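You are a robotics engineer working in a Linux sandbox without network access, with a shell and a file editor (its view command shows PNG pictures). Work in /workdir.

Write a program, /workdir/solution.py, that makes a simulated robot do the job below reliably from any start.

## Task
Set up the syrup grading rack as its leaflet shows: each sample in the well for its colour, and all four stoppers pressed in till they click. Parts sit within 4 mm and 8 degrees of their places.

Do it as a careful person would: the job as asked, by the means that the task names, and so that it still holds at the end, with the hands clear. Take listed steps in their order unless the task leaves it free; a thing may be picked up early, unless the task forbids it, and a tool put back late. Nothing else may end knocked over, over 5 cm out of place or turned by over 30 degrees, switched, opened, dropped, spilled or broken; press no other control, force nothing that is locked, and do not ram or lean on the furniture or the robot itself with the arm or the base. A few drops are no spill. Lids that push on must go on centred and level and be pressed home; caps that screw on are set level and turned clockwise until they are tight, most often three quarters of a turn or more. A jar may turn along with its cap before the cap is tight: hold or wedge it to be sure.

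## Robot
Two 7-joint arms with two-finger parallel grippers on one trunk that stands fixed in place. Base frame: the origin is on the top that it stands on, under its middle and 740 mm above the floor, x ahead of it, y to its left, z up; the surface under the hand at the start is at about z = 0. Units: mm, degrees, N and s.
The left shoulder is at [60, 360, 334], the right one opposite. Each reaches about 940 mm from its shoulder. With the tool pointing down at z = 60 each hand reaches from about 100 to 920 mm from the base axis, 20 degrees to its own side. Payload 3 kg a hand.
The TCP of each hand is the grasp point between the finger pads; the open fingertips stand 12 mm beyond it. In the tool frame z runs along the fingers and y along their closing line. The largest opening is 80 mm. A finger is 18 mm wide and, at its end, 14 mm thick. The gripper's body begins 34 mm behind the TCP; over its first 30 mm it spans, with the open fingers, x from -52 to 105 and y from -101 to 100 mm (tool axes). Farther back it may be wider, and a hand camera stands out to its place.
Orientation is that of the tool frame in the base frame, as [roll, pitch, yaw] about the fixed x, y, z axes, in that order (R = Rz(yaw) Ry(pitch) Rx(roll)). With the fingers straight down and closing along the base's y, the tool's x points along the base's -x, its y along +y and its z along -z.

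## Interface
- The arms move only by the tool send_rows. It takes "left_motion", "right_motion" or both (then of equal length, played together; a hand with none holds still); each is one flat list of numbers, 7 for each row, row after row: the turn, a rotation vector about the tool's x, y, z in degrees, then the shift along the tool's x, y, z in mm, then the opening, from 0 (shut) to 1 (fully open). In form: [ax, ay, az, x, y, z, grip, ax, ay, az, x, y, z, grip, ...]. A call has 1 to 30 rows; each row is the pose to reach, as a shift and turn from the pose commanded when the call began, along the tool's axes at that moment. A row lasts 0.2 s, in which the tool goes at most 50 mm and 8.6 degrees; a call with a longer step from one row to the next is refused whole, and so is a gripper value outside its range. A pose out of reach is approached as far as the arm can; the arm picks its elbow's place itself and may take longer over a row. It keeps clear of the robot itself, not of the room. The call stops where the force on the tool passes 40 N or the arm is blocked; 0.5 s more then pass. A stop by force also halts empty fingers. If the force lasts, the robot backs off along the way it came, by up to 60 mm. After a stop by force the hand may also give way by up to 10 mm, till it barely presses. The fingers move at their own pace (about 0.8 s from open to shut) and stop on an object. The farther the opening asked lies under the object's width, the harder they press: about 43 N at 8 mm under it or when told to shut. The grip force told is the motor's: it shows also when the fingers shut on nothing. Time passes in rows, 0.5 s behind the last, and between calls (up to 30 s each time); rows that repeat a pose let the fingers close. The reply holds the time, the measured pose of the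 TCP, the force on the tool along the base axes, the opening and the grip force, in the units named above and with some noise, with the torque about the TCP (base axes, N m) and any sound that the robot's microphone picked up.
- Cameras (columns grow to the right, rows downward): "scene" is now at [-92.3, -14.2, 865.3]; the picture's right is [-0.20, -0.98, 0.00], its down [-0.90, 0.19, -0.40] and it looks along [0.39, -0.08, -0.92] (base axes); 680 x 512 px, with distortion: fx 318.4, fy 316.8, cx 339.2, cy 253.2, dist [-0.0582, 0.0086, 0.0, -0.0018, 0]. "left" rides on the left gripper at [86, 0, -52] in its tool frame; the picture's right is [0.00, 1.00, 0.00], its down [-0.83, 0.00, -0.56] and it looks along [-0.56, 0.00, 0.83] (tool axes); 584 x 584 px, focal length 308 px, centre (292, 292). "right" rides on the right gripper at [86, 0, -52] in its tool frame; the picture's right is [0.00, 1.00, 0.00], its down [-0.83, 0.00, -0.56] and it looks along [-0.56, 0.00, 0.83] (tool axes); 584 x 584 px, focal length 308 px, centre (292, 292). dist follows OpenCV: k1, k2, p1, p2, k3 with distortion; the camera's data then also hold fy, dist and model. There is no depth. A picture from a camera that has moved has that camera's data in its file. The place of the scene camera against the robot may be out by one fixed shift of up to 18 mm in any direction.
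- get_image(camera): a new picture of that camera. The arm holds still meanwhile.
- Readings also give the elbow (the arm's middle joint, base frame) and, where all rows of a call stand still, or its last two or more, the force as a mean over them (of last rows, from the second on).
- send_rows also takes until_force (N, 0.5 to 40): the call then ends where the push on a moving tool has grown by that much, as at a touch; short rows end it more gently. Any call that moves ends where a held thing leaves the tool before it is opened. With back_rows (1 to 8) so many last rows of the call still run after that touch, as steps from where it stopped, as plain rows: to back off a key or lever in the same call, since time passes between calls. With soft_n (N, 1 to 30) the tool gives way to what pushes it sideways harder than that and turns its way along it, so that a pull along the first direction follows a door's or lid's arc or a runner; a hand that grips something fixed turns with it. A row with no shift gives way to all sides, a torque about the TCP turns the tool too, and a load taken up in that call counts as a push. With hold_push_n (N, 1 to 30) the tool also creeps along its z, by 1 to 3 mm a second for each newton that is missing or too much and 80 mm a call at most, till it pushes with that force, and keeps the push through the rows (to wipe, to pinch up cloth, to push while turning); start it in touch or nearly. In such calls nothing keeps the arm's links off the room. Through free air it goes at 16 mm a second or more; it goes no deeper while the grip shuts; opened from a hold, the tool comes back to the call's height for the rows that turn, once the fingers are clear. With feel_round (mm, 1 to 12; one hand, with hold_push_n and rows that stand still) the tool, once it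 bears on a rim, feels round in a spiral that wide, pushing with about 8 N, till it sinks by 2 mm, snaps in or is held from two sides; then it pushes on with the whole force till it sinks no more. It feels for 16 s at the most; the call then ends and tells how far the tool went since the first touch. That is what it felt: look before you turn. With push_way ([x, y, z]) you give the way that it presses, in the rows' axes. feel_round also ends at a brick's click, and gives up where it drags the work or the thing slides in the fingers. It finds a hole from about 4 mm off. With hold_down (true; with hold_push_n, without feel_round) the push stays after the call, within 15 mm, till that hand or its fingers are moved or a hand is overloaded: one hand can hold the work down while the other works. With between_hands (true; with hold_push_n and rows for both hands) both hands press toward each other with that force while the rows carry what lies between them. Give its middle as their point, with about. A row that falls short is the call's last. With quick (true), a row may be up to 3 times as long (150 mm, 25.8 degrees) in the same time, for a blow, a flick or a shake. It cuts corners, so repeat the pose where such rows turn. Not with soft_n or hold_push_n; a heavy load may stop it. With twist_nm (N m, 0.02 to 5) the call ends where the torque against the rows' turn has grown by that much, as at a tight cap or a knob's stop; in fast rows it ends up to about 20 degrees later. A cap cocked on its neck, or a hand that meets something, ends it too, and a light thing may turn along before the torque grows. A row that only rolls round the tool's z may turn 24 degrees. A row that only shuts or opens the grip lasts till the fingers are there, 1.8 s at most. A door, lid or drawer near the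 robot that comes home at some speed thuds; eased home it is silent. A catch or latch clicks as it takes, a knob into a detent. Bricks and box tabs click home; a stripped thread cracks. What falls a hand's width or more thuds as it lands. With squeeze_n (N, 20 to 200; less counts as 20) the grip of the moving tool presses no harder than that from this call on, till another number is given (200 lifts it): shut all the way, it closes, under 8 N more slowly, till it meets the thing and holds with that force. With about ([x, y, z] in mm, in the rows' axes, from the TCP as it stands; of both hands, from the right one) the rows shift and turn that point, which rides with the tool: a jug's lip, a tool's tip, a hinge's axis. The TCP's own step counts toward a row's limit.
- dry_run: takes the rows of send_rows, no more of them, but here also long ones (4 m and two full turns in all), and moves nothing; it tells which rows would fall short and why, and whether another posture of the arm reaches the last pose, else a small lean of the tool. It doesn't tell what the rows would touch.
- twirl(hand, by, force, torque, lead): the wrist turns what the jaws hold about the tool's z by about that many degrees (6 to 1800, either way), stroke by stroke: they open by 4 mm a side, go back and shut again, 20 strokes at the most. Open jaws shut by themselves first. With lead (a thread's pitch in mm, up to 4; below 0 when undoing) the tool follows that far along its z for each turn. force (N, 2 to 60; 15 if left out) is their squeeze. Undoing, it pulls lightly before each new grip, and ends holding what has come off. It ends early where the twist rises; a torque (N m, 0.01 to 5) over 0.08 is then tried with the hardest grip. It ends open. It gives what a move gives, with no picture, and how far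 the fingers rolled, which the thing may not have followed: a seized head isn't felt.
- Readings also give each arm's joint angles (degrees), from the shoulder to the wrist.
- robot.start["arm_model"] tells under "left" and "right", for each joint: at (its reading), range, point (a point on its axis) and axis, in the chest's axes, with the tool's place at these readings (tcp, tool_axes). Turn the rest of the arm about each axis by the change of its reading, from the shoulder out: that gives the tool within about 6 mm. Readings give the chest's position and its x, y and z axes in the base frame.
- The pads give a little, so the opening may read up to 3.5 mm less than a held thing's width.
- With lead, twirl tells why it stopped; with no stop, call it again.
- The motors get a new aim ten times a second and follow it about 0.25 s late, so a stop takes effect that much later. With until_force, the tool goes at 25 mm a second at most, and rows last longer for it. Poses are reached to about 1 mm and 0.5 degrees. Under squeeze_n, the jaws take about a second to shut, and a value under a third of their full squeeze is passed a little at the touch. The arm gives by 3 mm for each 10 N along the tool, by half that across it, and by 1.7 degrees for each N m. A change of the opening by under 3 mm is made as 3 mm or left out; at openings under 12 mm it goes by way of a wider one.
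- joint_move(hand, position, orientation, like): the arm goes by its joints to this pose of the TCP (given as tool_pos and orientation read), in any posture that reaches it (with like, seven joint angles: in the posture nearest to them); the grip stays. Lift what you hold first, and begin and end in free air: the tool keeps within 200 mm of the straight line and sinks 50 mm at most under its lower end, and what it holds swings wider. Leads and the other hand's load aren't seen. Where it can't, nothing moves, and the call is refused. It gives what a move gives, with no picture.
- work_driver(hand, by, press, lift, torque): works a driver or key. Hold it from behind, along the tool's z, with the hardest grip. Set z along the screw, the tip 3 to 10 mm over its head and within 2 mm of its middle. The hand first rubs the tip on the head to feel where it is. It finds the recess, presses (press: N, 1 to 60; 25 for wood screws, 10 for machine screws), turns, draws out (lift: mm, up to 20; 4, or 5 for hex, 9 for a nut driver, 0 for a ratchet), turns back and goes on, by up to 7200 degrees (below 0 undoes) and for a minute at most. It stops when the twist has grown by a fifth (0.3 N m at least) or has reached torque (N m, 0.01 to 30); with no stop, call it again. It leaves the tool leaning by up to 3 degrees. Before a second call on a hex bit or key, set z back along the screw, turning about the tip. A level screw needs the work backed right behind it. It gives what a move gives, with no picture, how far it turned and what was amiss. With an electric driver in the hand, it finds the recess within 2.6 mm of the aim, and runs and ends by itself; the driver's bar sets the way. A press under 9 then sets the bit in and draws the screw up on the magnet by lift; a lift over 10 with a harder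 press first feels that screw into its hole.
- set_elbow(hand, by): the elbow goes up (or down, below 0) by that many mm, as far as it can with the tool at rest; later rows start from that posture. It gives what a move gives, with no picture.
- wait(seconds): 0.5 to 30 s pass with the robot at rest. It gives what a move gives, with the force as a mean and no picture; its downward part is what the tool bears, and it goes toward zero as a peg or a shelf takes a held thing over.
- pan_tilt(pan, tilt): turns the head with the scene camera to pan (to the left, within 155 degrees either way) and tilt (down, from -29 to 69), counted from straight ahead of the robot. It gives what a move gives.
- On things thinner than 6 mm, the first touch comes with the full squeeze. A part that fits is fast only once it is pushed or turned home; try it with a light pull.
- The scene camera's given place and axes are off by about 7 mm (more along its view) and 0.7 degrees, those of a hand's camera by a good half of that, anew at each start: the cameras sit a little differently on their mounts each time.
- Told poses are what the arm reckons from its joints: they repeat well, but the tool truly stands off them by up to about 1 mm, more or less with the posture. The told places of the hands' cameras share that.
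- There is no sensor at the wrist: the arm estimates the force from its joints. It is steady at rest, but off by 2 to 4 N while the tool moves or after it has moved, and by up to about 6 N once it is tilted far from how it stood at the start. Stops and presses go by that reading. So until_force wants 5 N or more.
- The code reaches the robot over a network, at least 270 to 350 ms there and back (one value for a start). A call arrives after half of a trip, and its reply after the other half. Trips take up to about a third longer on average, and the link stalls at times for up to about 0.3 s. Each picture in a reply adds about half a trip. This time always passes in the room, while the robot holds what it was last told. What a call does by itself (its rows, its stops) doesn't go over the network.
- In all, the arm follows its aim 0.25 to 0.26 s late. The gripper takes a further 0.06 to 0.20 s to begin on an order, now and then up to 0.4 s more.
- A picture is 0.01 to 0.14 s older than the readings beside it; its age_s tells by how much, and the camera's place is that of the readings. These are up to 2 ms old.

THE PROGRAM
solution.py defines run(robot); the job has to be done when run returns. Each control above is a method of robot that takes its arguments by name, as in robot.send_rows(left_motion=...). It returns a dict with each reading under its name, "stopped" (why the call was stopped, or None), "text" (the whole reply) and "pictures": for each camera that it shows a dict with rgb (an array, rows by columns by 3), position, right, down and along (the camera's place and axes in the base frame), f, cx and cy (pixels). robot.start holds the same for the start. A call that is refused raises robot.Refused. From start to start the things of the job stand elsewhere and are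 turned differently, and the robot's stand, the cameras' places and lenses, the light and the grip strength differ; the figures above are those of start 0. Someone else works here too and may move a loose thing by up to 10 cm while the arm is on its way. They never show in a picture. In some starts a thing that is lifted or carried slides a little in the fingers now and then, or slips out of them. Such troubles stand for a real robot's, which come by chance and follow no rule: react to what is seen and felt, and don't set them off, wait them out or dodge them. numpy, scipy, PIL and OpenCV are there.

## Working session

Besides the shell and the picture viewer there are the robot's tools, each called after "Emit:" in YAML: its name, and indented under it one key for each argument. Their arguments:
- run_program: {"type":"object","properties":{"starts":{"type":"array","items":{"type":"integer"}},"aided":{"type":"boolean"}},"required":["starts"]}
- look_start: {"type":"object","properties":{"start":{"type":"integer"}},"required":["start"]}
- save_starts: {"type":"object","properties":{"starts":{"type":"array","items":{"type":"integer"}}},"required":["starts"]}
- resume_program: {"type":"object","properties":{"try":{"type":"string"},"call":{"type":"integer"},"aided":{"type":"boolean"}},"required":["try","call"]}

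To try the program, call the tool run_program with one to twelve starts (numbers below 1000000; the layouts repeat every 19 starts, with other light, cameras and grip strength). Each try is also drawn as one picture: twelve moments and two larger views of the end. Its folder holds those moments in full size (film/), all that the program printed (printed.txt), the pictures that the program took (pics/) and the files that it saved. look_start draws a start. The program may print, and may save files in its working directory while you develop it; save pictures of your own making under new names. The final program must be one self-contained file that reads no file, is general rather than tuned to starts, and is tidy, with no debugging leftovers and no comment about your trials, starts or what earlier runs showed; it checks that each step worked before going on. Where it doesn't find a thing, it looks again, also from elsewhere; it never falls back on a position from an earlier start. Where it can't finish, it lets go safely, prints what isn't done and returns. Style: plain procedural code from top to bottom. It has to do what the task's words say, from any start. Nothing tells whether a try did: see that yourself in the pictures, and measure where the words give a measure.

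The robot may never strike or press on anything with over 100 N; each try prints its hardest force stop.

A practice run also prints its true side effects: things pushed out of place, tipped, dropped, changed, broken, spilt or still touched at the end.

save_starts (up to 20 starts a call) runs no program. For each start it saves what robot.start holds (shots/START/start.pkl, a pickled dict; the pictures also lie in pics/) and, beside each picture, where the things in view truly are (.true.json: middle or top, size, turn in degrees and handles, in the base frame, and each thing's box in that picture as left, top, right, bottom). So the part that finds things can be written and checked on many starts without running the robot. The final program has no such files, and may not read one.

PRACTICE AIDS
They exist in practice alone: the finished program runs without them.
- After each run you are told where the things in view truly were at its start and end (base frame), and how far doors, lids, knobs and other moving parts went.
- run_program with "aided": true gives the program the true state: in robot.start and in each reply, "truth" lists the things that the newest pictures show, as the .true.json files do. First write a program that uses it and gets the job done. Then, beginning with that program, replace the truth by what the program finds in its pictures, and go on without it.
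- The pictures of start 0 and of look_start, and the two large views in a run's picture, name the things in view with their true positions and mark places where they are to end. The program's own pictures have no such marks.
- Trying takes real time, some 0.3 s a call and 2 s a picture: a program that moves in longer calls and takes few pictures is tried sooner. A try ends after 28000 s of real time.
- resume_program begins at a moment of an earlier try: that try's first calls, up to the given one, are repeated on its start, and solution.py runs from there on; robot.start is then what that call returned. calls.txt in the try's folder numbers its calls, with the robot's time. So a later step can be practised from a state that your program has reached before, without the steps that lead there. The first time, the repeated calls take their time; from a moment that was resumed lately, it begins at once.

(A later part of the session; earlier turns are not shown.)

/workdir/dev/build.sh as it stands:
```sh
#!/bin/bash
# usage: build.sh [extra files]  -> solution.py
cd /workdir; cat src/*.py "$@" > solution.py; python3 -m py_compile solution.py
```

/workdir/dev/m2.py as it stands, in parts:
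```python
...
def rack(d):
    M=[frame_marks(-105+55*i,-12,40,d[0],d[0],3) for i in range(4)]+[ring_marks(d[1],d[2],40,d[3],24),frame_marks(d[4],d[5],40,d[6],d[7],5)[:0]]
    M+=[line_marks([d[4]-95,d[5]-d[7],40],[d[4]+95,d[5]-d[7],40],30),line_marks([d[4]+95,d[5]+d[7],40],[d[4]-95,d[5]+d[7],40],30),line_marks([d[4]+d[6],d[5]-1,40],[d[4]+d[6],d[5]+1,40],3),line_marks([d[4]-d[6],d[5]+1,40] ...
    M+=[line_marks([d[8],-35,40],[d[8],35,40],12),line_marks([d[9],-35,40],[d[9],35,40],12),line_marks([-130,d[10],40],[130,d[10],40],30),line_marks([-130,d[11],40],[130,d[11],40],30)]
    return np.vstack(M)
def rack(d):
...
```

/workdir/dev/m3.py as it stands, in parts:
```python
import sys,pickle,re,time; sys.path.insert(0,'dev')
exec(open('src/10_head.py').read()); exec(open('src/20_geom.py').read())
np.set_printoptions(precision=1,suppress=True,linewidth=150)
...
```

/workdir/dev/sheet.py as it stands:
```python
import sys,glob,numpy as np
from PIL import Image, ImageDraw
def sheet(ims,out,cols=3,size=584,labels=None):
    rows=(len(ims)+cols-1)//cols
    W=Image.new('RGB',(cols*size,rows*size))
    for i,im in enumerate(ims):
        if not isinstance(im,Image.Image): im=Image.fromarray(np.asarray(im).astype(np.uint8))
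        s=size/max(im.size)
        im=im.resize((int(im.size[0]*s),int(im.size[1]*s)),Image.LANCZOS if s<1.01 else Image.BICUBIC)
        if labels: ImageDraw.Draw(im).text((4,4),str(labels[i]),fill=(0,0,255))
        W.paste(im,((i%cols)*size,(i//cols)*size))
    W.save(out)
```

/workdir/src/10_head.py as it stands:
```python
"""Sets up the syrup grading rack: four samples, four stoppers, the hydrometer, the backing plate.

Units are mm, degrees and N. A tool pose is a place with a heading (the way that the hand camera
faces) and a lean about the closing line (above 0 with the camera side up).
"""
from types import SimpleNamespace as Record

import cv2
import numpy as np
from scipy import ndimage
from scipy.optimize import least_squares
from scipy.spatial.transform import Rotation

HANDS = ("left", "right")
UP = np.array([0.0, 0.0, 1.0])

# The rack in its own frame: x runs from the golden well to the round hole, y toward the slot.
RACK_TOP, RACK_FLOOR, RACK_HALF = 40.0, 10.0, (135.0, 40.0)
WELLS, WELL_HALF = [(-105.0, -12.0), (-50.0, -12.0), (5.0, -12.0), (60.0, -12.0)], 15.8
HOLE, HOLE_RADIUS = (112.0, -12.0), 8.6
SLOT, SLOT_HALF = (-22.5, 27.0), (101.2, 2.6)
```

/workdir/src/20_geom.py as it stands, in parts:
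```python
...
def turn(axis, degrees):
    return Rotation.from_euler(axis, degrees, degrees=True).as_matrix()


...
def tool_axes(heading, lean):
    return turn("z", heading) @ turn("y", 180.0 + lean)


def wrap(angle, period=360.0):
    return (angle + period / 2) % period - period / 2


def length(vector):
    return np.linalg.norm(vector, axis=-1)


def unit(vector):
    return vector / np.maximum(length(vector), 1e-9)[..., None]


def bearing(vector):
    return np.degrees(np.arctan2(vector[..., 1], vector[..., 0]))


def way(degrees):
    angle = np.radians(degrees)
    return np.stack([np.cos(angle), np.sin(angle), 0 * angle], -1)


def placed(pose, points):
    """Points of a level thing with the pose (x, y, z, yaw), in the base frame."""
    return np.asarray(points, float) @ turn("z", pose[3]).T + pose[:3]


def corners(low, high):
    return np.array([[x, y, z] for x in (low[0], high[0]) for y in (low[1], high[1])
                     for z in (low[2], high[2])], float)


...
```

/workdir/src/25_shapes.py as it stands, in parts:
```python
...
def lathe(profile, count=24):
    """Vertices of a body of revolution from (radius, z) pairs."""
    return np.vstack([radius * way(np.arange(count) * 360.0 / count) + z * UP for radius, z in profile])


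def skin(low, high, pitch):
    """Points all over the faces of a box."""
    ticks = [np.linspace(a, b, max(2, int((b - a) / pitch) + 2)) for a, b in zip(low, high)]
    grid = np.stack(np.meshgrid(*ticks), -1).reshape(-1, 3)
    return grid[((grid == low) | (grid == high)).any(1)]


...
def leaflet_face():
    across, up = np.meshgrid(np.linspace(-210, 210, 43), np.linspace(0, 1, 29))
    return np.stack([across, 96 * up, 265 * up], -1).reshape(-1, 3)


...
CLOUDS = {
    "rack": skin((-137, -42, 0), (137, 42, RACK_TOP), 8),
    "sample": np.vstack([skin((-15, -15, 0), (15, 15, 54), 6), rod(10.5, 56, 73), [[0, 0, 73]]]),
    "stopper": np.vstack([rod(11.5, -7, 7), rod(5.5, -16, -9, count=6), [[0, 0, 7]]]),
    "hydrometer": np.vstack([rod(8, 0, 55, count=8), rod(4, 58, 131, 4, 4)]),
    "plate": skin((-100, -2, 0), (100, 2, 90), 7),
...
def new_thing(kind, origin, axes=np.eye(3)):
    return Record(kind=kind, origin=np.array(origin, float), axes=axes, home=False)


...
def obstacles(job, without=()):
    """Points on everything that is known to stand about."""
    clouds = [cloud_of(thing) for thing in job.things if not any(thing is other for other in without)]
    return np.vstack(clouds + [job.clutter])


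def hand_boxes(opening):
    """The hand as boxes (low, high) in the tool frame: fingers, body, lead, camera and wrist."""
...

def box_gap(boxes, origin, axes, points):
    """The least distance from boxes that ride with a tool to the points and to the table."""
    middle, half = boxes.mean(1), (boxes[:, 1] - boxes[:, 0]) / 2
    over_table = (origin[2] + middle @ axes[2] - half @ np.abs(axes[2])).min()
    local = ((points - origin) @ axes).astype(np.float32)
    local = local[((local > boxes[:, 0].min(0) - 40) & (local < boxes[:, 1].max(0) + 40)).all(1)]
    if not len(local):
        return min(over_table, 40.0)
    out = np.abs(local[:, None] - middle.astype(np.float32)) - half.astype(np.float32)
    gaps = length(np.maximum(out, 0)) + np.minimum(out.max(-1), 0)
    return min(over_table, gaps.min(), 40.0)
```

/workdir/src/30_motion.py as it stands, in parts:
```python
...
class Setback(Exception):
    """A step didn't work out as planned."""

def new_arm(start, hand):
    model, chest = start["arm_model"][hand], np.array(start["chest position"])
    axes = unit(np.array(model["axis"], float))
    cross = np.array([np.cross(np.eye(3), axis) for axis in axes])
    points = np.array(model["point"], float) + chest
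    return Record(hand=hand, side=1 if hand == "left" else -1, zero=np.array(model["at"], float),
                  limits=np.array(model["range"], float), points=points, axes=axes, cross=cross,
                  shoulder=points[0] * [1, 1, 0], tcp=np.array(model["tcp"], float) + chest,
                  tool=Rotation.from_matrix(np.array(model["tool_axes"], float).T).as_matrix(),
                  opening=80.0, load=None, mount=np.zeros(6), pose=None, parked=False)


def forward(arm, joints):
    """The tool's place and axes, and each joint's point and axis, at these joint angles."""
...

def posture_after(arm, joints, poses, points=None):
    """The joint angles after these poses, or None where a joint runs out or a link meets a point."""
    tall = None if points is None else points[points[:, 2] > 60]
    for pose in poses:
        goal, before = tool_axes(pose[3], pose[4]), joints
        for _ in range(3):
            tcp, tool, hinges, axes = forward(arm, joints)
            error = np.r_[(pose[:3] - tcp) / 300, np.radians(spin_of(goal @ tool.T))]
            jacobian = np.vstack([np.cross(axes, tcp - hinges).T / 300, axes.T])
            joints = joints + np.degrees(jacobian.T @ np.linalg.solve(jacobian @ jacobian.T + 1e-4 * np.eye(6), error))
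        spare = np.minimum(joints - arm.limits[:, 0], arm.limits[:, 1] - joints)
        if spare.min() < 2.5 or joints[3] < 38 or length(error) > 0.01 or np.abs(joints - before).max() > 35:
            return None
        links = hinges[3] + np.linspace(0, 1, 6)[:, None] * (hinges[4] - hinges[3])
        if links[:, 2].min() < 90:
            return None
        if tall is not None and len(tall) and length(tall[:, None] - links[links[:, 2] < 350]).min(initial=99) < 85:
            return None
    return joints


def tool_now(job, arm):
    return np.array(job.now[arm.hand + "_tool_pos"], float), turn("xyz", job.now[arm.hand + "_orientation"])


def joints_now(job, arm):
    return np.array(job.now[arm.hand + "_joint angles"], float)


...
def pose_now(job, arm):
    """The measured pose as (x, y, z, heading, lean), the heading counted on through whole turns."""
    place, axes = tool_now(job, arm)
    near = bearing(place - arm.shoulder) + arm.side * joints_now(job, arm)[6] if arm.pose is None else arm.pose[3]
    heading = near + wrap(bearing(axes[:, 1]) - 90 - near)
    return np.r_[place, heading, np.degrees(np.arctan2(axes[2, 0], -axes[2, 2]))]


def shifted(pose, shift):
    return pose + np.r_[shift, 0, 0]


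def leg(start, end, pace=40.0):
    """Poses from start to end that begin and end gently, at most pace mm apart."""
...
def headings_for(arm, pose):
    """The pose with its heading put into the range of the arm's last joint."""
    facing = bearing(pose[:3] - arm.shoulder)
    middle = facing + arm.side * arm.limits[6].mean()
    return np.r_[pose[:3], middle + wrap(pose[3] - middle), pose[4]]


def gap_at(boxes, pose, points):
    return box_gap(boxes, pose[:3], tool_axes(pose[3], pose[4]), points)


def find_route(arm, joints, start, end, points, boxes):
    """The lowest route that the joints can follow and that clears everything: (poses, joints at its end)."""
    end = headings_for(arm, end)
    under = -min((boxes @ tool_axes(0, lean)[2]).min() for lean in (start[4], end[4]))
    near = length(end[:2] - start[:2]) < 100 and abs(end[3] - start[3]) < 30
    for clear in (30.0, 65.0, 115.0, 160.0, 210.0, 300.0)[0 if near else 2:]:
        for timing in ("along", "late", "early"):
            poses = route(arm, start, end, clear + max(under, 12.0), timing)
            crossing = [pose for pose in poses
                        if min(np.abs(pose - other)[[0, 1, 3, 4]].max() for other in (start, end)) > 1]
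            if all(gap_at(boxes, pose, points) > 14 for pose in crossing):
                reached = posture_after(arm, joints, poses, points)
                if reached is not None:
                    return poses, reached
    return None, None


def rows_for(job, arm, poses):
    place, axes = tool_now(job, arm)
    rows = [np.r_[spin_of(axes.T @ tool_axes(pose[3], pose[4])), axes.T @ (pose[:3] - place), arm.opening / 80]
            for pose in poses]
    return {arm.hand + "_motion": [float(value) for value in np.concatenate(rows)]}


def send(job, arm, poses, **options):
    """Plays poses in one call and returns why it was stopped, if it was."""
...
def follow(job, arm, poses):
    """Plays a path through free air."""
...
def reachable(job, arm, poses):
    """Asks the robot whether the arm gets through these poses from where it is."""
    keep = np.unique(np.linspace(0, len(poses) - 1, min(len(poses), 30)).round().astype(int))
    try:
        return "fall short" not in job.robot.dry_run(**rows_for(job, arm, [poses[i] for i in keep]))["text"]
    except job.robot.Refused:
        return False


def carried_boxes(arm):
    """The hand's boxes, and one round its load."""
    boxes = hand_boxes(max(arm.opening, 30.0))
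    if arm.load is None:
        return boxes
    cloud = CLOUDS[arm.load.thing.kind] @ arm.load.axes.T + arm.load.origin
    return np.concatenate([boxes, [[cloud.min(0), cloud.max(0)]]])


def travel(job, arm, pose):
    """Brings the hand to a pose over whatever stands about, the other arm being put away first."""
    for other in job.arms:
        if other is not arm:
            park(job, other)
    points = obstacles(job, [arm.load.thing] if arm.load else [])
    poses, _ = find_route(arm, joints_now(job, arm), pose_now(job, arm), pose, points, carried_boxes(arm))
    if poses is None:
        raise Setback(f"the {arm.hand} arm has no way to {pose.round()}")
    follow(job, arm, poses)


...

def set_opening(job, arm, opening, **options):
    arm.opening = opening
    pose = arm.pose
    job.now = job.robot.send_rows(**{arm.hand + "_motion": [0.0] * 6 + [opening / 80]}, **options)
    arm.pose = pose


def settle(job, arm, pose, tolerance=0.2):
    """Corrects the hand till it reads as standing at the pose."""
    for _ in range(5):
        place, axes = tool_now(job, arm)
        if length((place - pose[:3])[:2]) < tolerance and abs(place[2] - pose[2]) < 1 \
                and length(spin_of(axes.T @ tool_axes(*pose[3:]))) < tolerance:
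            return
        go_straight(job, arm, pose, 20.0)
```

View /workdir/pics/a.png

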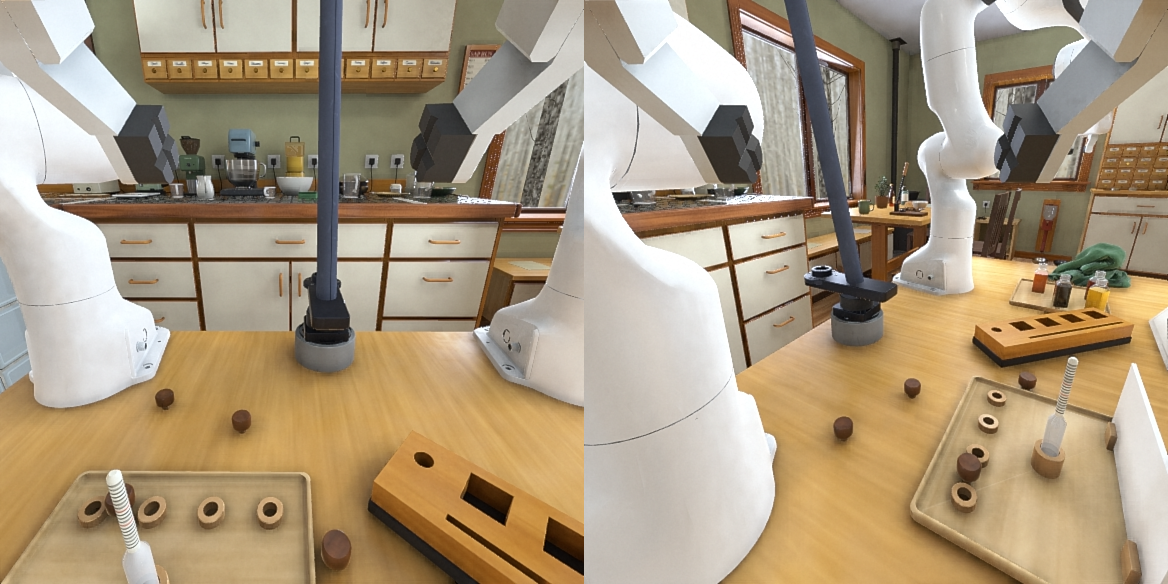

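```bash
cd /workdir; python3 - <<'E'
s=open('src/25_shapes.py').read()
a=s.index('def box_gap')
s=s[:a]+'''def box_gap(boxes, origin, axes, points):
    """The least distance (up to 30) from boxes that ride with a tool to the points; below 0 if they meet the table."""
    middle, half = boxes.mean(1), (boxes[:, 1] - boxes[:, 0]) / 2
    if (origin[2] + middle @ axes[2] - half @ np.abs(axes[2])).min() < 2:
        return -1.0
    local = (points - origin) @ axes
    local = local[((local > boxes[:, 0].min(0) - 30) & (local < boxes[:, 1].max(0) + 30)).all(1)]
    out = np.abs(local[:, None] - middle) - half
    return (length(np.maximum(out, 0)) + np.minimum(out.max(-1), 0)).min(initial=30.0)


def robot_points(arms):
    """The arms' columns and shoulders, and the foot of the camera's mast."""
    column = lathe([(78, z) for z in range(0, 150, 20)] + [(62, z) for z in range(150, 250, 20)]
                   + [(radius, 334 + z) for radius, z in ((80, -70), (105, -40), (115, 0), (100, 40), (60, 70))])
    return np.vstack([column + arm.shoulder for arm in arms] + [skin((-90, -48, 0), (70, 48, 110), 15)])

'''
open('src/25_shapes.py','w').write(s)

s=open('src/30_motion.py').read()
a=s.index('def posture_after'); b=s.index('def tool_now')
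s=s[:a]+'''def joints_toward(arm, joints, pose):
    """The joint angles nearest to these that reach a pose close by, as the arm itself picks them."""
    goal = tool_axes(pose[3], pose[4])
    for _ in range(3):
        tcp, tool, hinges, axes = forward(arm, joints)
        skew = goal @ tool.T - tool @ goal.T
        error = np.r_[(pose[:3] - tcp) / 300, skew[2, 1] / 2, skew[0, 2] / 2, skew[1, 0] / 2]
        jacobian = np.vstack([np.cross(axes, tcp - hinges).T / 300, axes.T])
        joints = joints + np.degrees(jacobian.T @ np.linalg.solve(jacobian @ jacobian.T + 1e-4 * np.eye(6), error))
    return joints, length(error) < 0.01


def spare_range(arm, joints):
    """Degrees left to the nearest joint limit, or to a straight elbow."""
    return min(np.minimum(joints - arm.limits[:, 0], arm.limits[:, 1] - joints).min(), joints[3] - 36)


def links_clear(arm, joints, points):
    hinges = forward(arm, joints)[2]
    forearm = hinges[3] + np.linspace(0, 1, 7)[:, None] * (hinges[4] - hinges[3])
    tall = points[points[:, 2] > forearm[:, 2].min() - 85]
    return forearm[:, 2].min() > 90 and length(tall[:, None] - forearm).min(initial=99) > 80


def posture_after(arm, joints, poses, points):
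    """The joint angles after these poses, or None where a joint runs out or the forearm meets something."""
    for pose in poses:
        before = joints
        joints, reached = joints_toward(arm, joints, pose)
        if not reached or spare_range(arm, joints) < 2 or np.abs(joints - before).max() > 35 \\
                or not links_clear(arm, joints, points):
            return None
    return joints


def natural_joints(arm, pose):
    """The posture with the elbow up that reaches a pose, or None."""
    pose = headings_for(arm, pose)
    facing = bearing(pose[:3] - arm.shoulder)
    joints = np.array([-arm.side * facing, 15, 0, 130, 0, 35, arm.side * (pose[3] - facing)])
    start = np.r_[forward(arm, joints)[0], pose[3], 0]
    for share in np.linspace(0, 1, 7)[1:]:
        joints, reached = joints_toward(arm, joints, start + share * (pose - start))
    return joints if reached and spare_range(arm, joints) > 3 else None


'''+s[b:]
a=s.index('def travel'); b=s.index('def set_opening')
s=s[:a]+'''def at_height(pose, height):
    return np.r_[pose[:2], height, pose[3:]]


def rise(job, arm, height):
    """Straight up, as far as the arm gets."""
    pose = pose_now(job, arm)
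    if pose[2] < height - 2:
        send(job, arm, leg(pose, at_height(pose, height)))


def swing_is_clear(job, arm, start, end):
    points, boxes = obstacles(job), hand_boxes(80.0)
    for share in np.linspace(0, 1, 16)[1:]:
        joints = start + share * (end - start)
        tcp, tool = forward(arm, joints)[:2]
        if tcp[2] < 200 or box_gap(boxes, tcp, tool, points) < 20 or not links_clear(arm, joints, points):
            return False
    return True


def joint_move(job, arm, joints):
    tcp, tool = forward(arm, joints)[:2]
    orientation = Rotation.from_matrix(tool).as_euler("xyz", degrees=True)
    try:
        job.now = job.robot.joint_move(hand=arm.hand, position=tcp.tolist(), orientation=orientation.tolist(),
                                       like=joints.tolist())
    except job.robot.Refused as refusal:
        raise Setback(f"the {arm.hand} arm can't swing to {tcp.round()}: {refusal}")
    arm.pose, arm.parked = None, False
    arm.pose = pose_now(job, arm)
    if job.now["stopped"]:
        raise Setback(f"the {arm.hand} arm was stopped in a swing: {job.now['stopped']}")


def swing(job, arm, joints):
    """Takes the empty hand by the joints to a posture high over the table."""
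    for height in (HIGH, HIGH + 70, HIGH + 140):
        rise(job, arm, height)
        if swing_is_clear(job, arm, joints_now(job, arm), joints):
            break
    else:
        joint_move(job, arm, np.r_[joints[0], PARKED[1:6], joints[6]])
    joint_move(job, arm, joints)


def park(job, arm):
    """Puts the arm away to its own side."""
    if not arm.parked:
        swing(job, arm, PARKED)
        arm.parked = True


def make_room(job, arm):
    for other in job.arms:
        if other is not arm:
            park(job, other)


def posture_above(job, arm, pose, joints):
    """The posture high over a pose from which the arm comes down to it with these joint angles."""
    pose = headings_for(arm, pose)
    return posture_after(arm, joints, leg(pose, at_height(pose, max(HIGH, pose[2]))), obstacles(job))


def travel(job, arm, pose):
    """Brings the hand to a pose over whatever stands about."""
    points = obstacles(job, [arm.load.thing] if arm.load else [])
    poses, _ = find_route(arm, joints_now(job, arm), pose_now(job, arm), pose, points, carried_boxes(arm))
    if poses is None:
        raise Setback(f"the {arm.hand} arm has no way to {pose.round()}")
    follow(job, arm, poses)


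def reach(job, arm, pose):
    """Brings the empty hand to a pose, in a natural posture."""
    make_room(job, arm)
    joints = natural_joints(arm, pose)
    above = None if joints is None else posture_above(job, arm, pose, joints)
    if above is None:
        raise Setback(f"the {arm.hand} arm can't reach {pose.round()}")
    poses, after = find_route(arm, joints_now(job, arm), pose_now(job, arm), pose, obstacles(job), carried_boxes(arm))
    if poses is None or np.abs(after - joints).max() > 25:
        swing(job, arm, above)
        poses = leg(pose_now(job, arm), headings_for(arm, pose))
    follow(job, arm, poses)


'''+s[b:]
s=s[:s.index('def settle')]
open('src/30_motion.py','w').write(s)
s=open('src/10_head.py').read()
s=s.replace('''UP = np.array([0.0, 0.0, 1.0])
''','''UP = np.array([0.0, 0.0, 1.0])
HIGH = 320.0  # a height of the TCP that clears everything on the table
PARKED = np.array([-62.0, -12.0, 0.0, 122.0, 0.0, 70.0, -28.0])  # joint angles of an arm put away to its side
''')
open('src/10_head.py','w').write(s)
E
cat > src/60_plan.py <<'E'

# ---------------------------------------------------------------- planning a transfer

WIDTHS = {"sample": 30.0, "stopper": 23.0, "hydrometer": 8.0, "plate": 4.0}
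LEANS = (0.0, 12.0, -12.0, 22.0, -20.0, 33.0, 44.0)


def tips_below(lean):
    """How far the fingers' lowest corners are under the TCP."""
    return 12 * np.cos(np.radians(lean)) + 9.5 * abs(np.sin(np.radians(lean)))


def tilt_of(thing):
    return np.degrees(np.arccos(np.clip(thing.axes[2, 2], -1, 1)))


def grasps_for(thing):
    """Tool poses that take a thing, each with a cost."""
    up, yaw, grasps = thing.axes[:, 2], bearing(thing.axes[:, 0]), []
    headings = {"sample": yaw + np.arange(4) * 90.0, "plate": yaw + np.arange(2) * 180.0}.get(thing.kind, np.arange(24) * 15.0)
    if tilt_of(thing) > 15 and tilt_of(thing) < 168:
        headings = bearing(up) + np.array([0.0, 180.0])
    for heading in headings:
        for lean in LEANS:
            point = thing.origin + up * {"sample": 47.0, "stopper": 0.0, "hydrometer": 110.0, "plate": 76.0}[thing.kind]
            if thing.kind != "stopper":
                grasps.append((np.r_[point, heading, lean], 0.0))
                continue
            for extra, cost in ((0.0, 0.0), (3.0, 6.0)):
                tips = max(3.0, point[2] - 5.5 - 3 * abs(up[2] ** 2 - 1)) + extra
                grasps.append((np.r_[point[:2], tips + tips_below(lean), heading, lean], cost))
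    return grasps


def hold_of(thing, pose):
    """Where a thing lies in the tool's frame when it is taken at a pose."""
    axes = tool_axes(pose[3], pose[4])
    return Record(thing=thing, origin=axes.T @ (thing.origin - pose[:3]), axes=axes.T @ thing.axes)


def upright_lean(hold):
    return np.degrees(np.arctan2(hold.axes[0, 2], -hold.axes[2, 2]))


def pose_to_set(hold, origin, heading, lean):
    """The tool pose that puts the origin of what is held at a place."""
    return np.r_[origin - tool_axes(heading, lean) @ hold.origin, heading, lean]


def seat_of(job, thing, well):
    """Where a thing's origin is once it sits in the rack."""
    if thing.kind == "stopper":
        return job.samples[well].origin + (73.0 + 7.0) * UP
    spot = {"hydrometer": HOLE, "plate": SLOT}.get(thing.kind) or WELLS[well]
    return job.rack.axes @ np.r_[spot, RACK_FLOOR] + job.rack.origin


def settings_in_rack(job, hold, well):
    """Tool poses that set what is held into its seat, each with a cost."""
    thing, yaw = hold.thing, bearing(job.rack.axes[:, 0])
    step = {"sample": 90, "plate": 180}.get(thing.kind, 30)
    lean = upright_lean(hold)
    if abs(lean) > 50:
        return []
    return [(pose_to_set(hold, seat_of(job, thing, well), yaw + angle, lean), 0.0) for angle in range(0, 360, step)]


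def pose_cost(pose, opening, points):
    """What speaks against a pose at a thing: little room round the hand, and lean."""
    gap = gap_at(hand_boxes(opening), pose, points)
    return np.inf if gap < 1.5 else 60 / gap + 0.2 * abs(pose[4])


def posture_cost(arm, joints):
    return np.inf if joints is None else 40 / spare_range(arm, joints) + max(0.0, 75 - joints[3]) * 0.2


def near_points(points, place, radius=260.0):
    return points[length(points[:, :2] - place[:2]) < radius]


def transfers(job, thing, settings_for):
    """Yields plans for taking a thing and setting it down, the best first. All can be followed by the arm's model."""
    points = obstacles(job, [thing])
    round_pick = near_points(points, thing.origin)
    width, picks = WIDTHS[thing.kind], []
    for pose, extra in grasps_for(thing):
        cost, opening = min((pose_cost(pose, width + play, round_pick) + 60 / play, width + play) for play in (18.0, 9.0))
        for arm in job.arms * bool(np.isfinite(cost)):
            joints = natural_joints(arm, pose)
            total = cost + extra + posture_cost(arm, joints) + failure_cost(job, thing, arm, pose)
            if np.isfinite(total):
                picks.append(Record(arm=arm, grasp=headings_for(arm, pose), opening=opening, joints=joints, cost=total))
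    plans, known = [], {}
    for pick in sorted(picks, key=lambda pick: pick.cost)[:80]:
        hold = hold_of(thing, pick.grasp)
        for pose, extra in settings_for(hold):
            key = (pick.arm.hand, *pose.round())
            if key not in known:
                known[key] = pose_cost(pose, width + 9, near_points(points, pose))
                if np.isfinite(known[key]):
                    known[key] += posture_cost(pick.arm, natural_joints(pick.arm, pose))
            pose = headings_for(pick.arm, pose)
            cost = pick.cost + extra + known[key] + 0.02 * abs(pose[3] - pick.grasp[3])
            if np.isfinite(cost):
                plans.append(Record(**{**vars(pick), "cost": cost}, hold=hold, setting=pose))
    tried = {}
    for plan in sorted(plans, key=lambda plan: plan.cost):
        key = (plan.arm.hand, *plan.grasp.round())
        tried[key] = tried.get(key, 0) + 1
        if tried[key] > 3 or failure_cost(job, thing, plan.arm, plan.grasp) > 99:
            continue
        plan.above = posture_above(job, plan.arm, plan.grasp, plan.joints)
        if plan.above is not None:
            boxes = np.concatenate([hand_boxes(30.0), load_box(plan.hold)])
            plan.carry, _ = find_route(plan.arm, plan.joints, plan.grasp, plan.setting, points, boxes)
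            if plan.carry is not None:
                yield plan


def failure_cost(job, thing, arm, pose):
    """Grasps like ones that didn't work at this thing come last."""
    cost = 0.0
    for other_thing, other_arm, other, weight in job.failures:
        if other_thing is thing and other_arm is arm and length(other[:2] - pose[:2]) < 20:
            alike = abs(wrap(other[3] - pose[3])) < 20 and abs(other[4] - pose[4]) < 15
            cost += weight if alike else weight / 30
    return cost

E
python3 - <<'E'
s=open('/workdir/src/30_motion.py').read()
a=s.index('def carried_boxes'); b=s.index('def at_height')
s=s[:a]+'''def load_box(hold):
    cloud = CLOUDS[hold.thing.kind] @ hold.axes.T + hold.origin
    return np.array([[cloud.min(0), cloud.max(0)]])


def carried_boxes(arm):
    """The hand's boxes, and one round its load."""
    boxes = hand_boxes(max(arm.opening, 30.0))
    return boxes if arm.load is None else np.concatenate([boxes, load_box(arm.load)])


'''+s[b:]
s=s.replace("under = -min((boxes @ tool_axes(0, lean)[2]).min() for lean in (start[4], end[4]))","under = -min((corners(*box) @ tool_axes(0, lean)[2]).min() for box in boxes for lean in (start[4], end[4]))")
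open('/workdir/src/30_motion.py','w').write(s)
E
cat > dev/truthlib.py <<'E'

NAMES = ["golden", "amber", "dark", "very dark"]
def true_things(job, truth):
    job.things=[]; job.samples=[None]*4; job.stoppers=[]; job.clutter=robot_points(job.arms)
    for t in truth:
        n=t['name']
        if 'size' not in t:
            job.clutter=np.vstack([job.clutter,lathe([(90,20),(70,60),(40,100)])+np.r_[t['centre'][:2],0]]); continue
        o=np.r_[t['centre'][:2],t['foot_top_z'][0]]; A=turn('z',t['yaw'])
        if n=='grading rack': th=job.rack=new_thing('rack',o,A)
        elif n.endswith('syrup sample'): th=job.samples[NAMES.index(n[:-13])]=new_thing('sample',o,A)
        elif n=='hydrometer':
            th=job.hydrometer=new_thing('hydrometer',o); job.things.append(new_thing('tray',np.r_[o[:2],0],A))
        elif n=='backing plate': th=job.plate=new_thing('plate',o,A)
        elif n=='stopper':
            th=new_thing('stopper',np.r_[o[:2],max(o[2],0)+16]); job.stoppers.append(th)
        elif 'leaflet' in n: th=job.leaflet=new_thing('leaflet',o-A[:,1]*96,A)
        else: continue
        th.truth=t
        job.things.append(th)
E
cat > dev/lib.py <<'E'
import sys,glob,pickle,json,time,os
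sys.path.insert(0,'/workdir/dev')
from sheet import *
for f in sorted(glob.glob('/workdir/src/*.py'))+['/workdir/dev/truthlib.py']: exec(compile(open(f).read(),f,'exec'))
np.set_printoptions(precision=1,suppress=True,linewidth=170)
def start_truth(s):
    d={}
    for c in ['scene','left','right']:
        for t in json.load(open(f'/workdir/shots/{s}/pics/000_{c}.true.json'))['things']: d[(t['name'],tuple(t['centre']))]=t
    return list(d.values())
def offline_job(s):
    st=pickle.load(open(f'/workdir/shots/{s}/start.pkl','rb'))
    job=Record(now=st,arms=[new_arm(st,h) for h in HANDS],failures=[])
    true_things(job,start_truth(s)); return job
E
cat > dev/t_plan.py <<'E'
from lib import *
for s in map(int,sys.argv[1:]):
    job=offline_job(s); out=[]; t0=time.time()
    for th,w in [(x,i) for i,x in enumerate(job.samples)]+[(x,i) for i,x in enumerate(job.stoppers)]+[(job.hydrometer,0),(job.plate,0)]:
        p=next(transfers(job,th,lambda h:settings_in_rack(job,h,w)),None)
        out.append(th.kind[:2]+(':NONE'+str(th.origin) if p is None else f":{p.arm.hand[0]}{p.grasp[4]:.0f}/{p.cost:.0f}/z{max(x[2] for x in p.carry):.0f}"))
        th.origin=seat_of(job,th,w); th.axes=job.rack.axes
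    print(s,' '.join(out),round(time.time()-t0),flush=True)
E
cd dev; export OMP_NUM_THREADS=1; (python3 t_plan.py 0 1 2 3 4 5 6 7 8 > /tmp/o1 2>&1 &  python3 t_plan.py 9 10 11 12 13 14 15 16 17 18 > /tmp/o2 2>&1; wait); cat /tmp/o1 /tmp/o2
```

```text
0 sa:r0/20/z162 sa:r0/23/z162 sa:r0/21/z162 sa:r0/21/z162 st:l0/19/z138 st:l0/21/z322 st:r44/44/z190 hy:l-12/14/z228 pl:r0/18/z191 9
1 sa:r0/26/z162 sa:l-20/41/z172 sa:r12/42/z168 sa:r0/21/z162 st:l-20/31/z144 st:l12/34/z190 st:l0/22/z138 st:l12/28/z142 hy:r0/12/z225 pl:r0/16/z191 10
2 sa:l0/29/z162 sa:r-12/38/z168 sa:l0/28/z162 sa:r0/22/z162 st:r12/29/z142 st:l12/32/z142 st:l-12/25/z142 st:l-12/24/z142 hy:l0/14/z225 pl:r0/16/z191 11
3 sa:r0/20/z162 sa:r-12/56/z353 sa:r0/24/z162 sa:l12/34/z168 st:l0/30/z140 st:l0/24/z138 st:l12/29/z142 st:l0/19/z138 hy:l0/10/z225 pl:l0/15/z191 11
4 sa:r0/20/z112 sa:r-12/46/z353 sa:l22/41/z172 sa:r0/19/z162 st:r0/19/z138 st:l0/24/z322 st:l0/31/z138 st:l0/21/z322 hy:l0/9/z225 pl:l0/14/z191 10
5 sa:r0/22/z162 sa:r0/20/z162 sa:r0/21/z162 sa:r0/20/z162 st:l0/28/z140 st:l0/21/z138 st:l-12/24/z142 st:l12/28/z142 hy:l0/11/z225 pl:l0/15/z191 10
6 sa:r0/29/z162 sa:r12/60/z168 sa:l12/36/z168 sa:r0/22/z162 st:l-12/33/z142 st:l0/23/z138 st:r12/34/z145 st:l12/29/z142 hy:r12/16/z228 pl:r0/16/z191 11
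7 sa:l0/23/z162 sa:r0/32/z207 sa:l0/22/z162 sa:l0/20/z162 st:l-20/34/z144 st:NONE[ 299. -467.   22.] st:r44/42/z146 st:r33/41/z191 hy:r12/19/z228 pl:r0/21/z236 9
8 sa:l12/38/z168 sa:r0/22/z162 sa:r0/20/z162 sa:r0/21/z162 st:r0/22/z138 st:l12/35/z145 st:l-12/22/z142 st:l0/27/z138 hy:l0/9/z225 pl:l0/14/z236 10
9 sa:r0/22/z162 sa:r0/24/z162 sa:r12/31/z168 sa:r0/20/z162 st:r0/20/z138 st:l0/22/z322 st:l12/30/z142 st:l-12/22/z142 hy:l0/9/z225 pl:l0/14/z191 10
10 sa:l12/35/z168 sa:NONE[268. 388.   6.] sa:r0/21/z162 sa:r-12/33/z168 st:r22/31/z145 st:r0/29/z138 st:l0/31/z140 st:l0/22/z322 hy:l0/10/z225 pl:r0/25/z191 10
11 sa:r0/24/z112 sa:r-20/46/z172 sa:l0/29/z162 sa:r0/21/z162 st:r22/30/z145 st:l0/22/z138 st:l12/29/z142 st:l0/19/z138 hy:l0/10/z225 pl:l0/15/z191 10
12 sa:l0/23/z162 sa:r0/22/z162 sa:l0/23/z162 sa:l0/21/z162 st:l-12/31/z142 st:NONE[ 247. -443.   22.] st:r44/53/z194 hy:r22/24/z231 pl:r12/31/z232 8
13 sa:r-12/36/z168 sa:NONE[264. 410.   6.] sa:r-20/38/z172 sa:r0/19/z162 st:r0/21/z138 st:l-12/27/z142 st:l12/30/z142 st:l0/22/z138 hy:l0/10/z225 pl:r0/16/z191 11
14 sa:r0/25/z162 sa:r0/21/z162 sa:r0/21/z162 sa:r0/20/z162 st:l-12/24/z142 st:l0/20/z138 st:l0/24/z138 st:l0/18/z138 hy:l0/10/z225 pl:l0/15/z191 11
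15 sa:r0/20/z162 sa:r0/28/z347 sa:r0/21/z162 sa:r0/20/z162 st:l0/18/z138 st:l-12/25/z142 st:l0/31/z140 hy:l0/11/z225 pl:NONE[ 396. -350.    6.] 8
16 sa:l0/25/z112 sa:r0/21/z162 sa:l0/20/z162 sa:l0/22/z162 st:NONE[ 471. -341.   16.] st:l-20/34/z329 hy:l-20/22/z325 pl:r0/21/z191 6
17 sa:r0/27/z162 sa:r12/49/z168 sa:l12/34/z168 sa:r12/31/z168 st:r0/18/z138 st:l0/20/z138 st:l0/22/z322 st:l0/31/z140 hy:l0/9/z225 pl:NONE[ 413. -171.    6.] 10
18 sa:l0/26/z162 sa:r0/21/z162 sa:l0/21/z162 sa:l0/20/z162 st:l0/20/z138 st:l-12/31/z142 hy:r-20/21/z230 pl:NONE[ 396. -450.    6.] 6
```

```bash
cd /workdir/dev; cat > t.py <<'E'
from lib import *
SH=pickle.load(open('../runs/003_start14/shots.pkl','rb'))
def proj(p,X):
    d=X-p['position']; z=d@p['along']
    return np.stack([p['f']*(d@p['right'])/z+p['cx'],p['f']*(d@p['down'])/z+p['cy']],-1)
p=SH[4][2]['pictures']['right']; im=p['rgb'].copy()
ims=[]
for p in (SH[4][2]['pictures']['right'],pickle.load(open('../shots/14/start.pkl','rb'))['pictures']['scene']):
    im=p['rgb'].copy()
    for dep,col in ((96,(255,0,0)),(150,(0,160,0)),(193,(0,0,255))):
        q=proj(p,placed([588,14,0,-92],[[-210,-96.5,0],[210,-96.5,0],[210,dep-96.5,265],[-210,dep-96.5,265]]))
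        cv2.polylines(im,[q.round().astype(np.int32)],True,col,1)
    ims.append(im)
sheet([ims[0][::-1,::-1],ims[1][100:300,200:400]],'../pics/a.png',cols=2)
E
python3 t.py
```

```text
(no output)
```

View /workdir/pics/a.png

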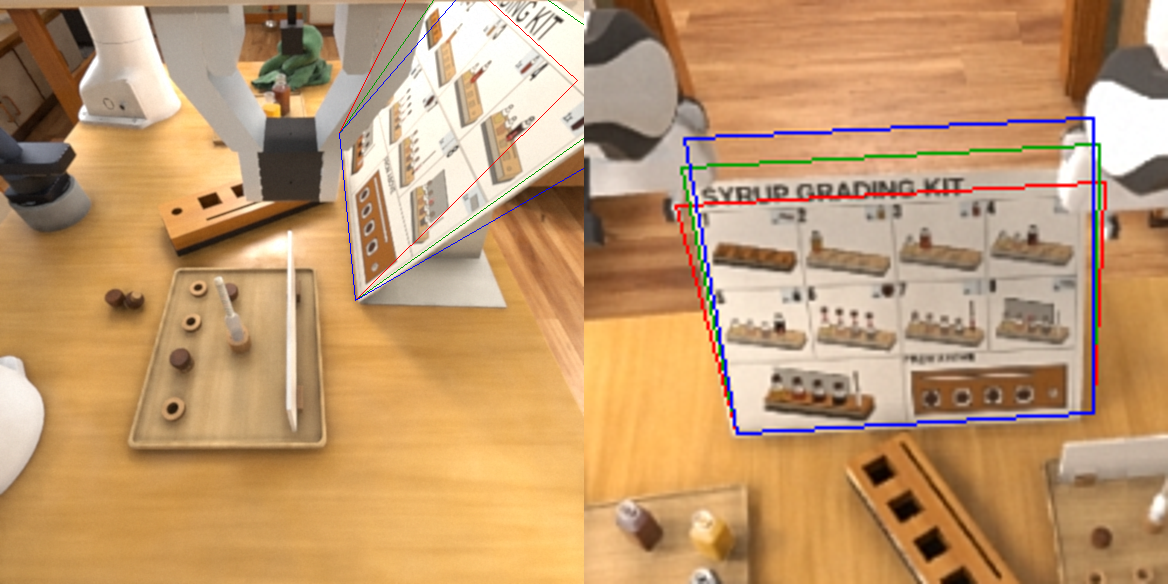

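```bash
cd /workdir; sed -i 's/np.stack(\[across, 96 \* up, 265 \* up\], -1)/np.stack([across, 123 * up, 265 * up], -1)/' src/25_shapes.py
python3 - <<'E'
s=open('/workdir/src/60_plan.py').read()
s=s.replace("LEANS = (0.0, 12.0, -12.0, 22.0, -20.0, 33.0, 44.0)","LEANS = (0.0, 12.0, -12.0, 22.0, -20.0, 33.0, -28.0, -36.0, 44.0)")
a=s.index('def grasps_for'); b=s.index('def hold_of')
s=s[:a]+'''def grasps_for(thing):
    """Ways to take a thing: (tool pose, width between the fingers, cost)."""
    up, yaw, any_way = thing.axes[:, 2], bearing(thing.axes[:, 0]), np.arange(24) * 15.0
    if 15 < tilt_of(thing) < 168:
        any_way = bearing(up) + np.array([0.0, 180.0])
    # Each hold: headings, the height of the fingertips over the thing's origin, width and cost.
    holds = {"sample": [(yaw + np.arange(4) * 90.0, 35.0, 30.0, 0.0), (yaw + np.arange(4) * 90.0, 43.0, 30.0, 6.0),
                        (any_way, 61.0, 21.0, 22.0)],
             "stopper": [(any_way, -5.5, 23.0, 0.0), (any_way, -2.5, 23.0, 6.0)],
             "hydrometer": [(any_way, 98.0, 8.0, 0.0)],
             "plate": [(yaw + np.arange(2) * 180.0, 64.0, 4.0, 0.0), (yaw + np.arange(2) * 180.0, 76.0, 4.0, 8.0)]}
    grasps = []
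    for headings, tips, width, cost in holds[thing.kind]:
        height = thing.origin[2] + tips - 3 * (1 - up[2] ** 2)
        grasps += [(np.r_[thing.origin[:2], max(3.0, height) + tips_below(lean), heading, lean], width, cost)
                   for heading in headings for lean in LEANS]
    return grasps


'''+s[b:]
s=s.replace('''WIDTHS = {"sample": 30.0, "stopper": 23.0, "hydrometer": 8.0, "plate": 4.0}
''','')
s=s.replace('''    thing, yaw = hold.thing, bearing(job.rack.axes[:, 0])
    step = {"sample": 90, "plate": 180}.get(thing.kind, 30)
    lean = upright_lean(hold)
    if abs(lean) > 50:
        return []
''','''    thing, lean = hold.thing, upright_lean(hold)
    if abs(lean) > 50:
        return []
    step = {"sample": 90, "plate": 180}.get(thing.kind, 30)
    yaw = bearing(job.rack.axes[:, 0]) - (bearing(tool_axes(0, lean) @ hold.axes[:, 0]) if step > 30 else 0)
''')
s=s.replace('''    width, picks = WIDTHS[thing.kind], []
    for pose, extra in grasps_for(thing):''','''    picks = []
    for pose, width, extra in grasps_for(thing):''')
s=s.replace("opening=opening, joints=joints, cost=total))","width=width, opening=opening, joints=joints,\n                                    cost=total))")
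s=s.replace("pose_cost(pose, width + 9, near","pose_cost(pose, pick.width + 9, near").replace("key = (pick.arm.hand, *pose.round())","key = (pick.arm.hand, pick.width, *pose.round())")
open('/workdir/src/60_plan.py','w').write(s)
s=open('/workdir/src/30_motion.py').read()
s=s.replace('''    points = np.array(model["point"], float) + chest
''','''    points = np.array(model["point"], float) + chest
    place, tool = np.array(start[hand + "_tool_pos"], float), turn("xyz", start[hand + "_orientation"])
    eye, camera = camera_of(start["pictures"][hand])
''').replace('''                  opening=80.0,''','''                  eye=tool.T @ (eye - place), camera=tool.T @ camera,
                  opening=80.0,''')
s=s.replace('''def new_arm''','''def camera_of(picture):
    axes = np.array([picture["right"], picture["down"], picture["along"]], float).T
    return np.array(picture["position"], float), Rotation.from_matrix(axes).as_matrix()


def new_arm''')
open('/workdir/src/30_motion.py','w').write(s)
E
cat > dev/x_collect.py <<'E'

import pickle, time
LOG=[]
def snap(job,arm,tag):
    cam='scene' if arm is None else arm.hand
    r=job.robot.get_image(camera=cam)
    LOG.append(dict(tag=tag,cam=cam,pic=r['pictures'][cam],truth=r['truth'],now={k:v for k,v in job.now.items() if k not in('pictures','truth','text')}))
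    for t in r['truth']:
        for k in [k for k,o in enumerate(job.truth) if o['name']==t['name'] and (t['name']!='stopper' or length(np.subtract(o['centre'],t['centre']))<10)][::-1]: job.truth.pop(k)
        job.truth.append(t)
def run(robot):
    np.set_printoptions(precision=0, suppress=True, linewidth=150)
    job = Record(robot=robot, now=robot.start, arms=[new_arm(robot.start, h) for h in HANDS], failures=[], truth=list(robot.start['truth']))
    true_things(job,job.truth)
    try:
        for a in job.arms: park(job,a)
        snap(job,None,'scene')
        for a in job.arms:
            y=job.rack.origin[1]
            for dy in (330,110):
                try: reach(job,a,np.array([343,y+a.side*dy,322,0,20.])); snap(job,a,'survey')
                except Setback as e: print('survey',e)
            out=job.rack.origin-a.shoulder; p=a.shoulder+unit(out)*max(length(out),380)
            for dh in (-80,0,80):
                try: reach(job,a,np.r_[p[:2],190,bearing(out)+dh,0]); snap(job,a,'calib')
                except Setback as e: print('calib',e)
        true_things(job,job.truth)
        todo=[(x,i) for i,x in enumerate(job.samples)]+[(x,i) for i,x in enumerate(job.stoppers[:4])]+[(job.hydrometer,0),(job.plate,0)]
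        todo.sort(key=lambda x: -job.things.index(x[0]) if 0 else 0)
        for th,w in todo:
            real=job.samples; job.samples=[new_thing('sample',seat_of(job,real[0],i)) for i in range(4)]
            ok=False
            for k,p in enumerate(transfers(job,th,lambda h:settings_in_rack(job,h,w))):
                if k>5: break
                try:
                    make_room(job,p.arm); p.arm.opening=p.opening
                    swing(job,p.arm,p.above)
                    path=leg(pose_now(job,p.arm),p.grasp)[::3]+[p.grasp]+p.carry
                    keep = np.unique(np.linspace(0, len(path) - 1, min(len(path), 30)).round().astype(int))
                    txt=robot.dry_run(**rows_for(job, p.arm, [path[i] for i in keep]))["text"]
                    if 'fall short' in txt:
                        print('  no',th.kind,p.arm.hand,p.grasp,p.joints,txt[22:].split(',')[0],txt[txt.index('('):][:70]); job.failures.append((th,p.arm,p.grasp,100.)); continue
                    hover=shifted(p.grasp,(65 if th.kind=='sample' else 55)*UP)
                    for sh in (80*way(hover[3])+40*UP,70*way(hover[3]+90)+40*UP,70*way(hover[3]-90)+40*UP,-60*way(hover[3])+60*UP,90*UP):
                        A=shifted(hover,sh)
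                        if p.grasp[4]>25 and sh@way(hover[3])>50: continue
                        if gap_at(hand_boxes(p.opening),A,obstacles(job))>12 and natural_joints(p.arm,A) is not None:
                            try: travel(job,p.arm,A); snap(job,p.arm,('A',th.kind,th.truth)); break
                            except Setback as e: print('A',e)
                    travel(job,p.arm,hover); snap(job,p.arm,('B',th.kind,th.truth)); ok=True
                    break
                except Setback as e: print(th.kind,e)
            if not ok: print('NONE',th.kind,th.origin)
            job.samples=real
        print('time',job.now['time'],len(job.stoppers))
    finally:
        pickle.dump((robot.start,LOG),open('log.pkl','wb'))
E
dev/build.sh dev/truthlib.py dev/x_collect.py; cd dev; export OMP_NUM_THREADS=1; (python3 t_plan.py 7 10 12 13 > /tmp/o1 2>&1 &  python3 t_plan.py 15 16 17 18 > /tmp/o2 2>&1; wait); cat /tmp/o1 /tmp/o2
```

```text
7 sa:l0/20/z170 sa:r-12/27/z178 sa:l0/21/z170 sa:l0/19/z170 st:l-20/34/z144 st:NONE[ 299. -467.   22.] st:r44/42/z146 st:r-28/41/z190 hy:r12/19/z230 pl:r0/21/z236 17
10 sa:l12/29/z178 sa:r12/43/z197 sa:r0/18/z170 sa:r-12/24/z178 st:r22/31/z145 st:r0/29/z138 st:l0/31/z140 st:l0/22/z322 hy:l0/10/z225 pl:r0/16/z191 19
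12 sa:l0/20/z170 sa:r0/21/z170 sa:l0/22/z170 sa:l0/19/z170 st:l-12/31/z142 st:NONE[ 247. -443.   22.] st:r-36/50/z194 hy:r22/24/z233 pl:r12/29/z233 16
13 sa:r-12/27/z178 sa:r-12/45/z381 sa:r-20/30/z182 sa:r0/18/z170 st:r0/21/z138 st:l-12/27/z142 st:l12/30/z142 st:l0/22/z138 hy:l0/10/z225 pl:r0/16/z191 19
15 sa:r0/18/z170 sa:r-12/24/z178 sa:r0/19/z170 sa:r0/19/z170 st:l0/18/z138 st:l-12/25/z142 st:l0/31/z140 hy:l0/11/z225 pl:r0/29/z203 15
16 sa:l0/20/z120 sa:r0/20/z170 sa:l0/19/z170 sa:l0/21/z170 st:NONE[ 471. -341.   16.] st:l-20/34/z329 hy:l-20/22/z327 pl:r0/20/z191 13
17 sa:r0/23/z170 sa:r-12/30/z178 sa:l12/30/z178 sa:r-12/26/z178 st:r0/18/z138 st:l0/20/z138 st:l0/22/z322 st:l0/31/z140 hy:l0/9/z225 pl:l0/14/z236 20
18 sa:l0/21/z170 sa:r0/19/z170 sa:l0/20/z170 sa:l0/19/z170 st:l0/20/z138 st:l-12/31/z142 hy:r-20/21/z233 pl:r0/20/z191 14
```

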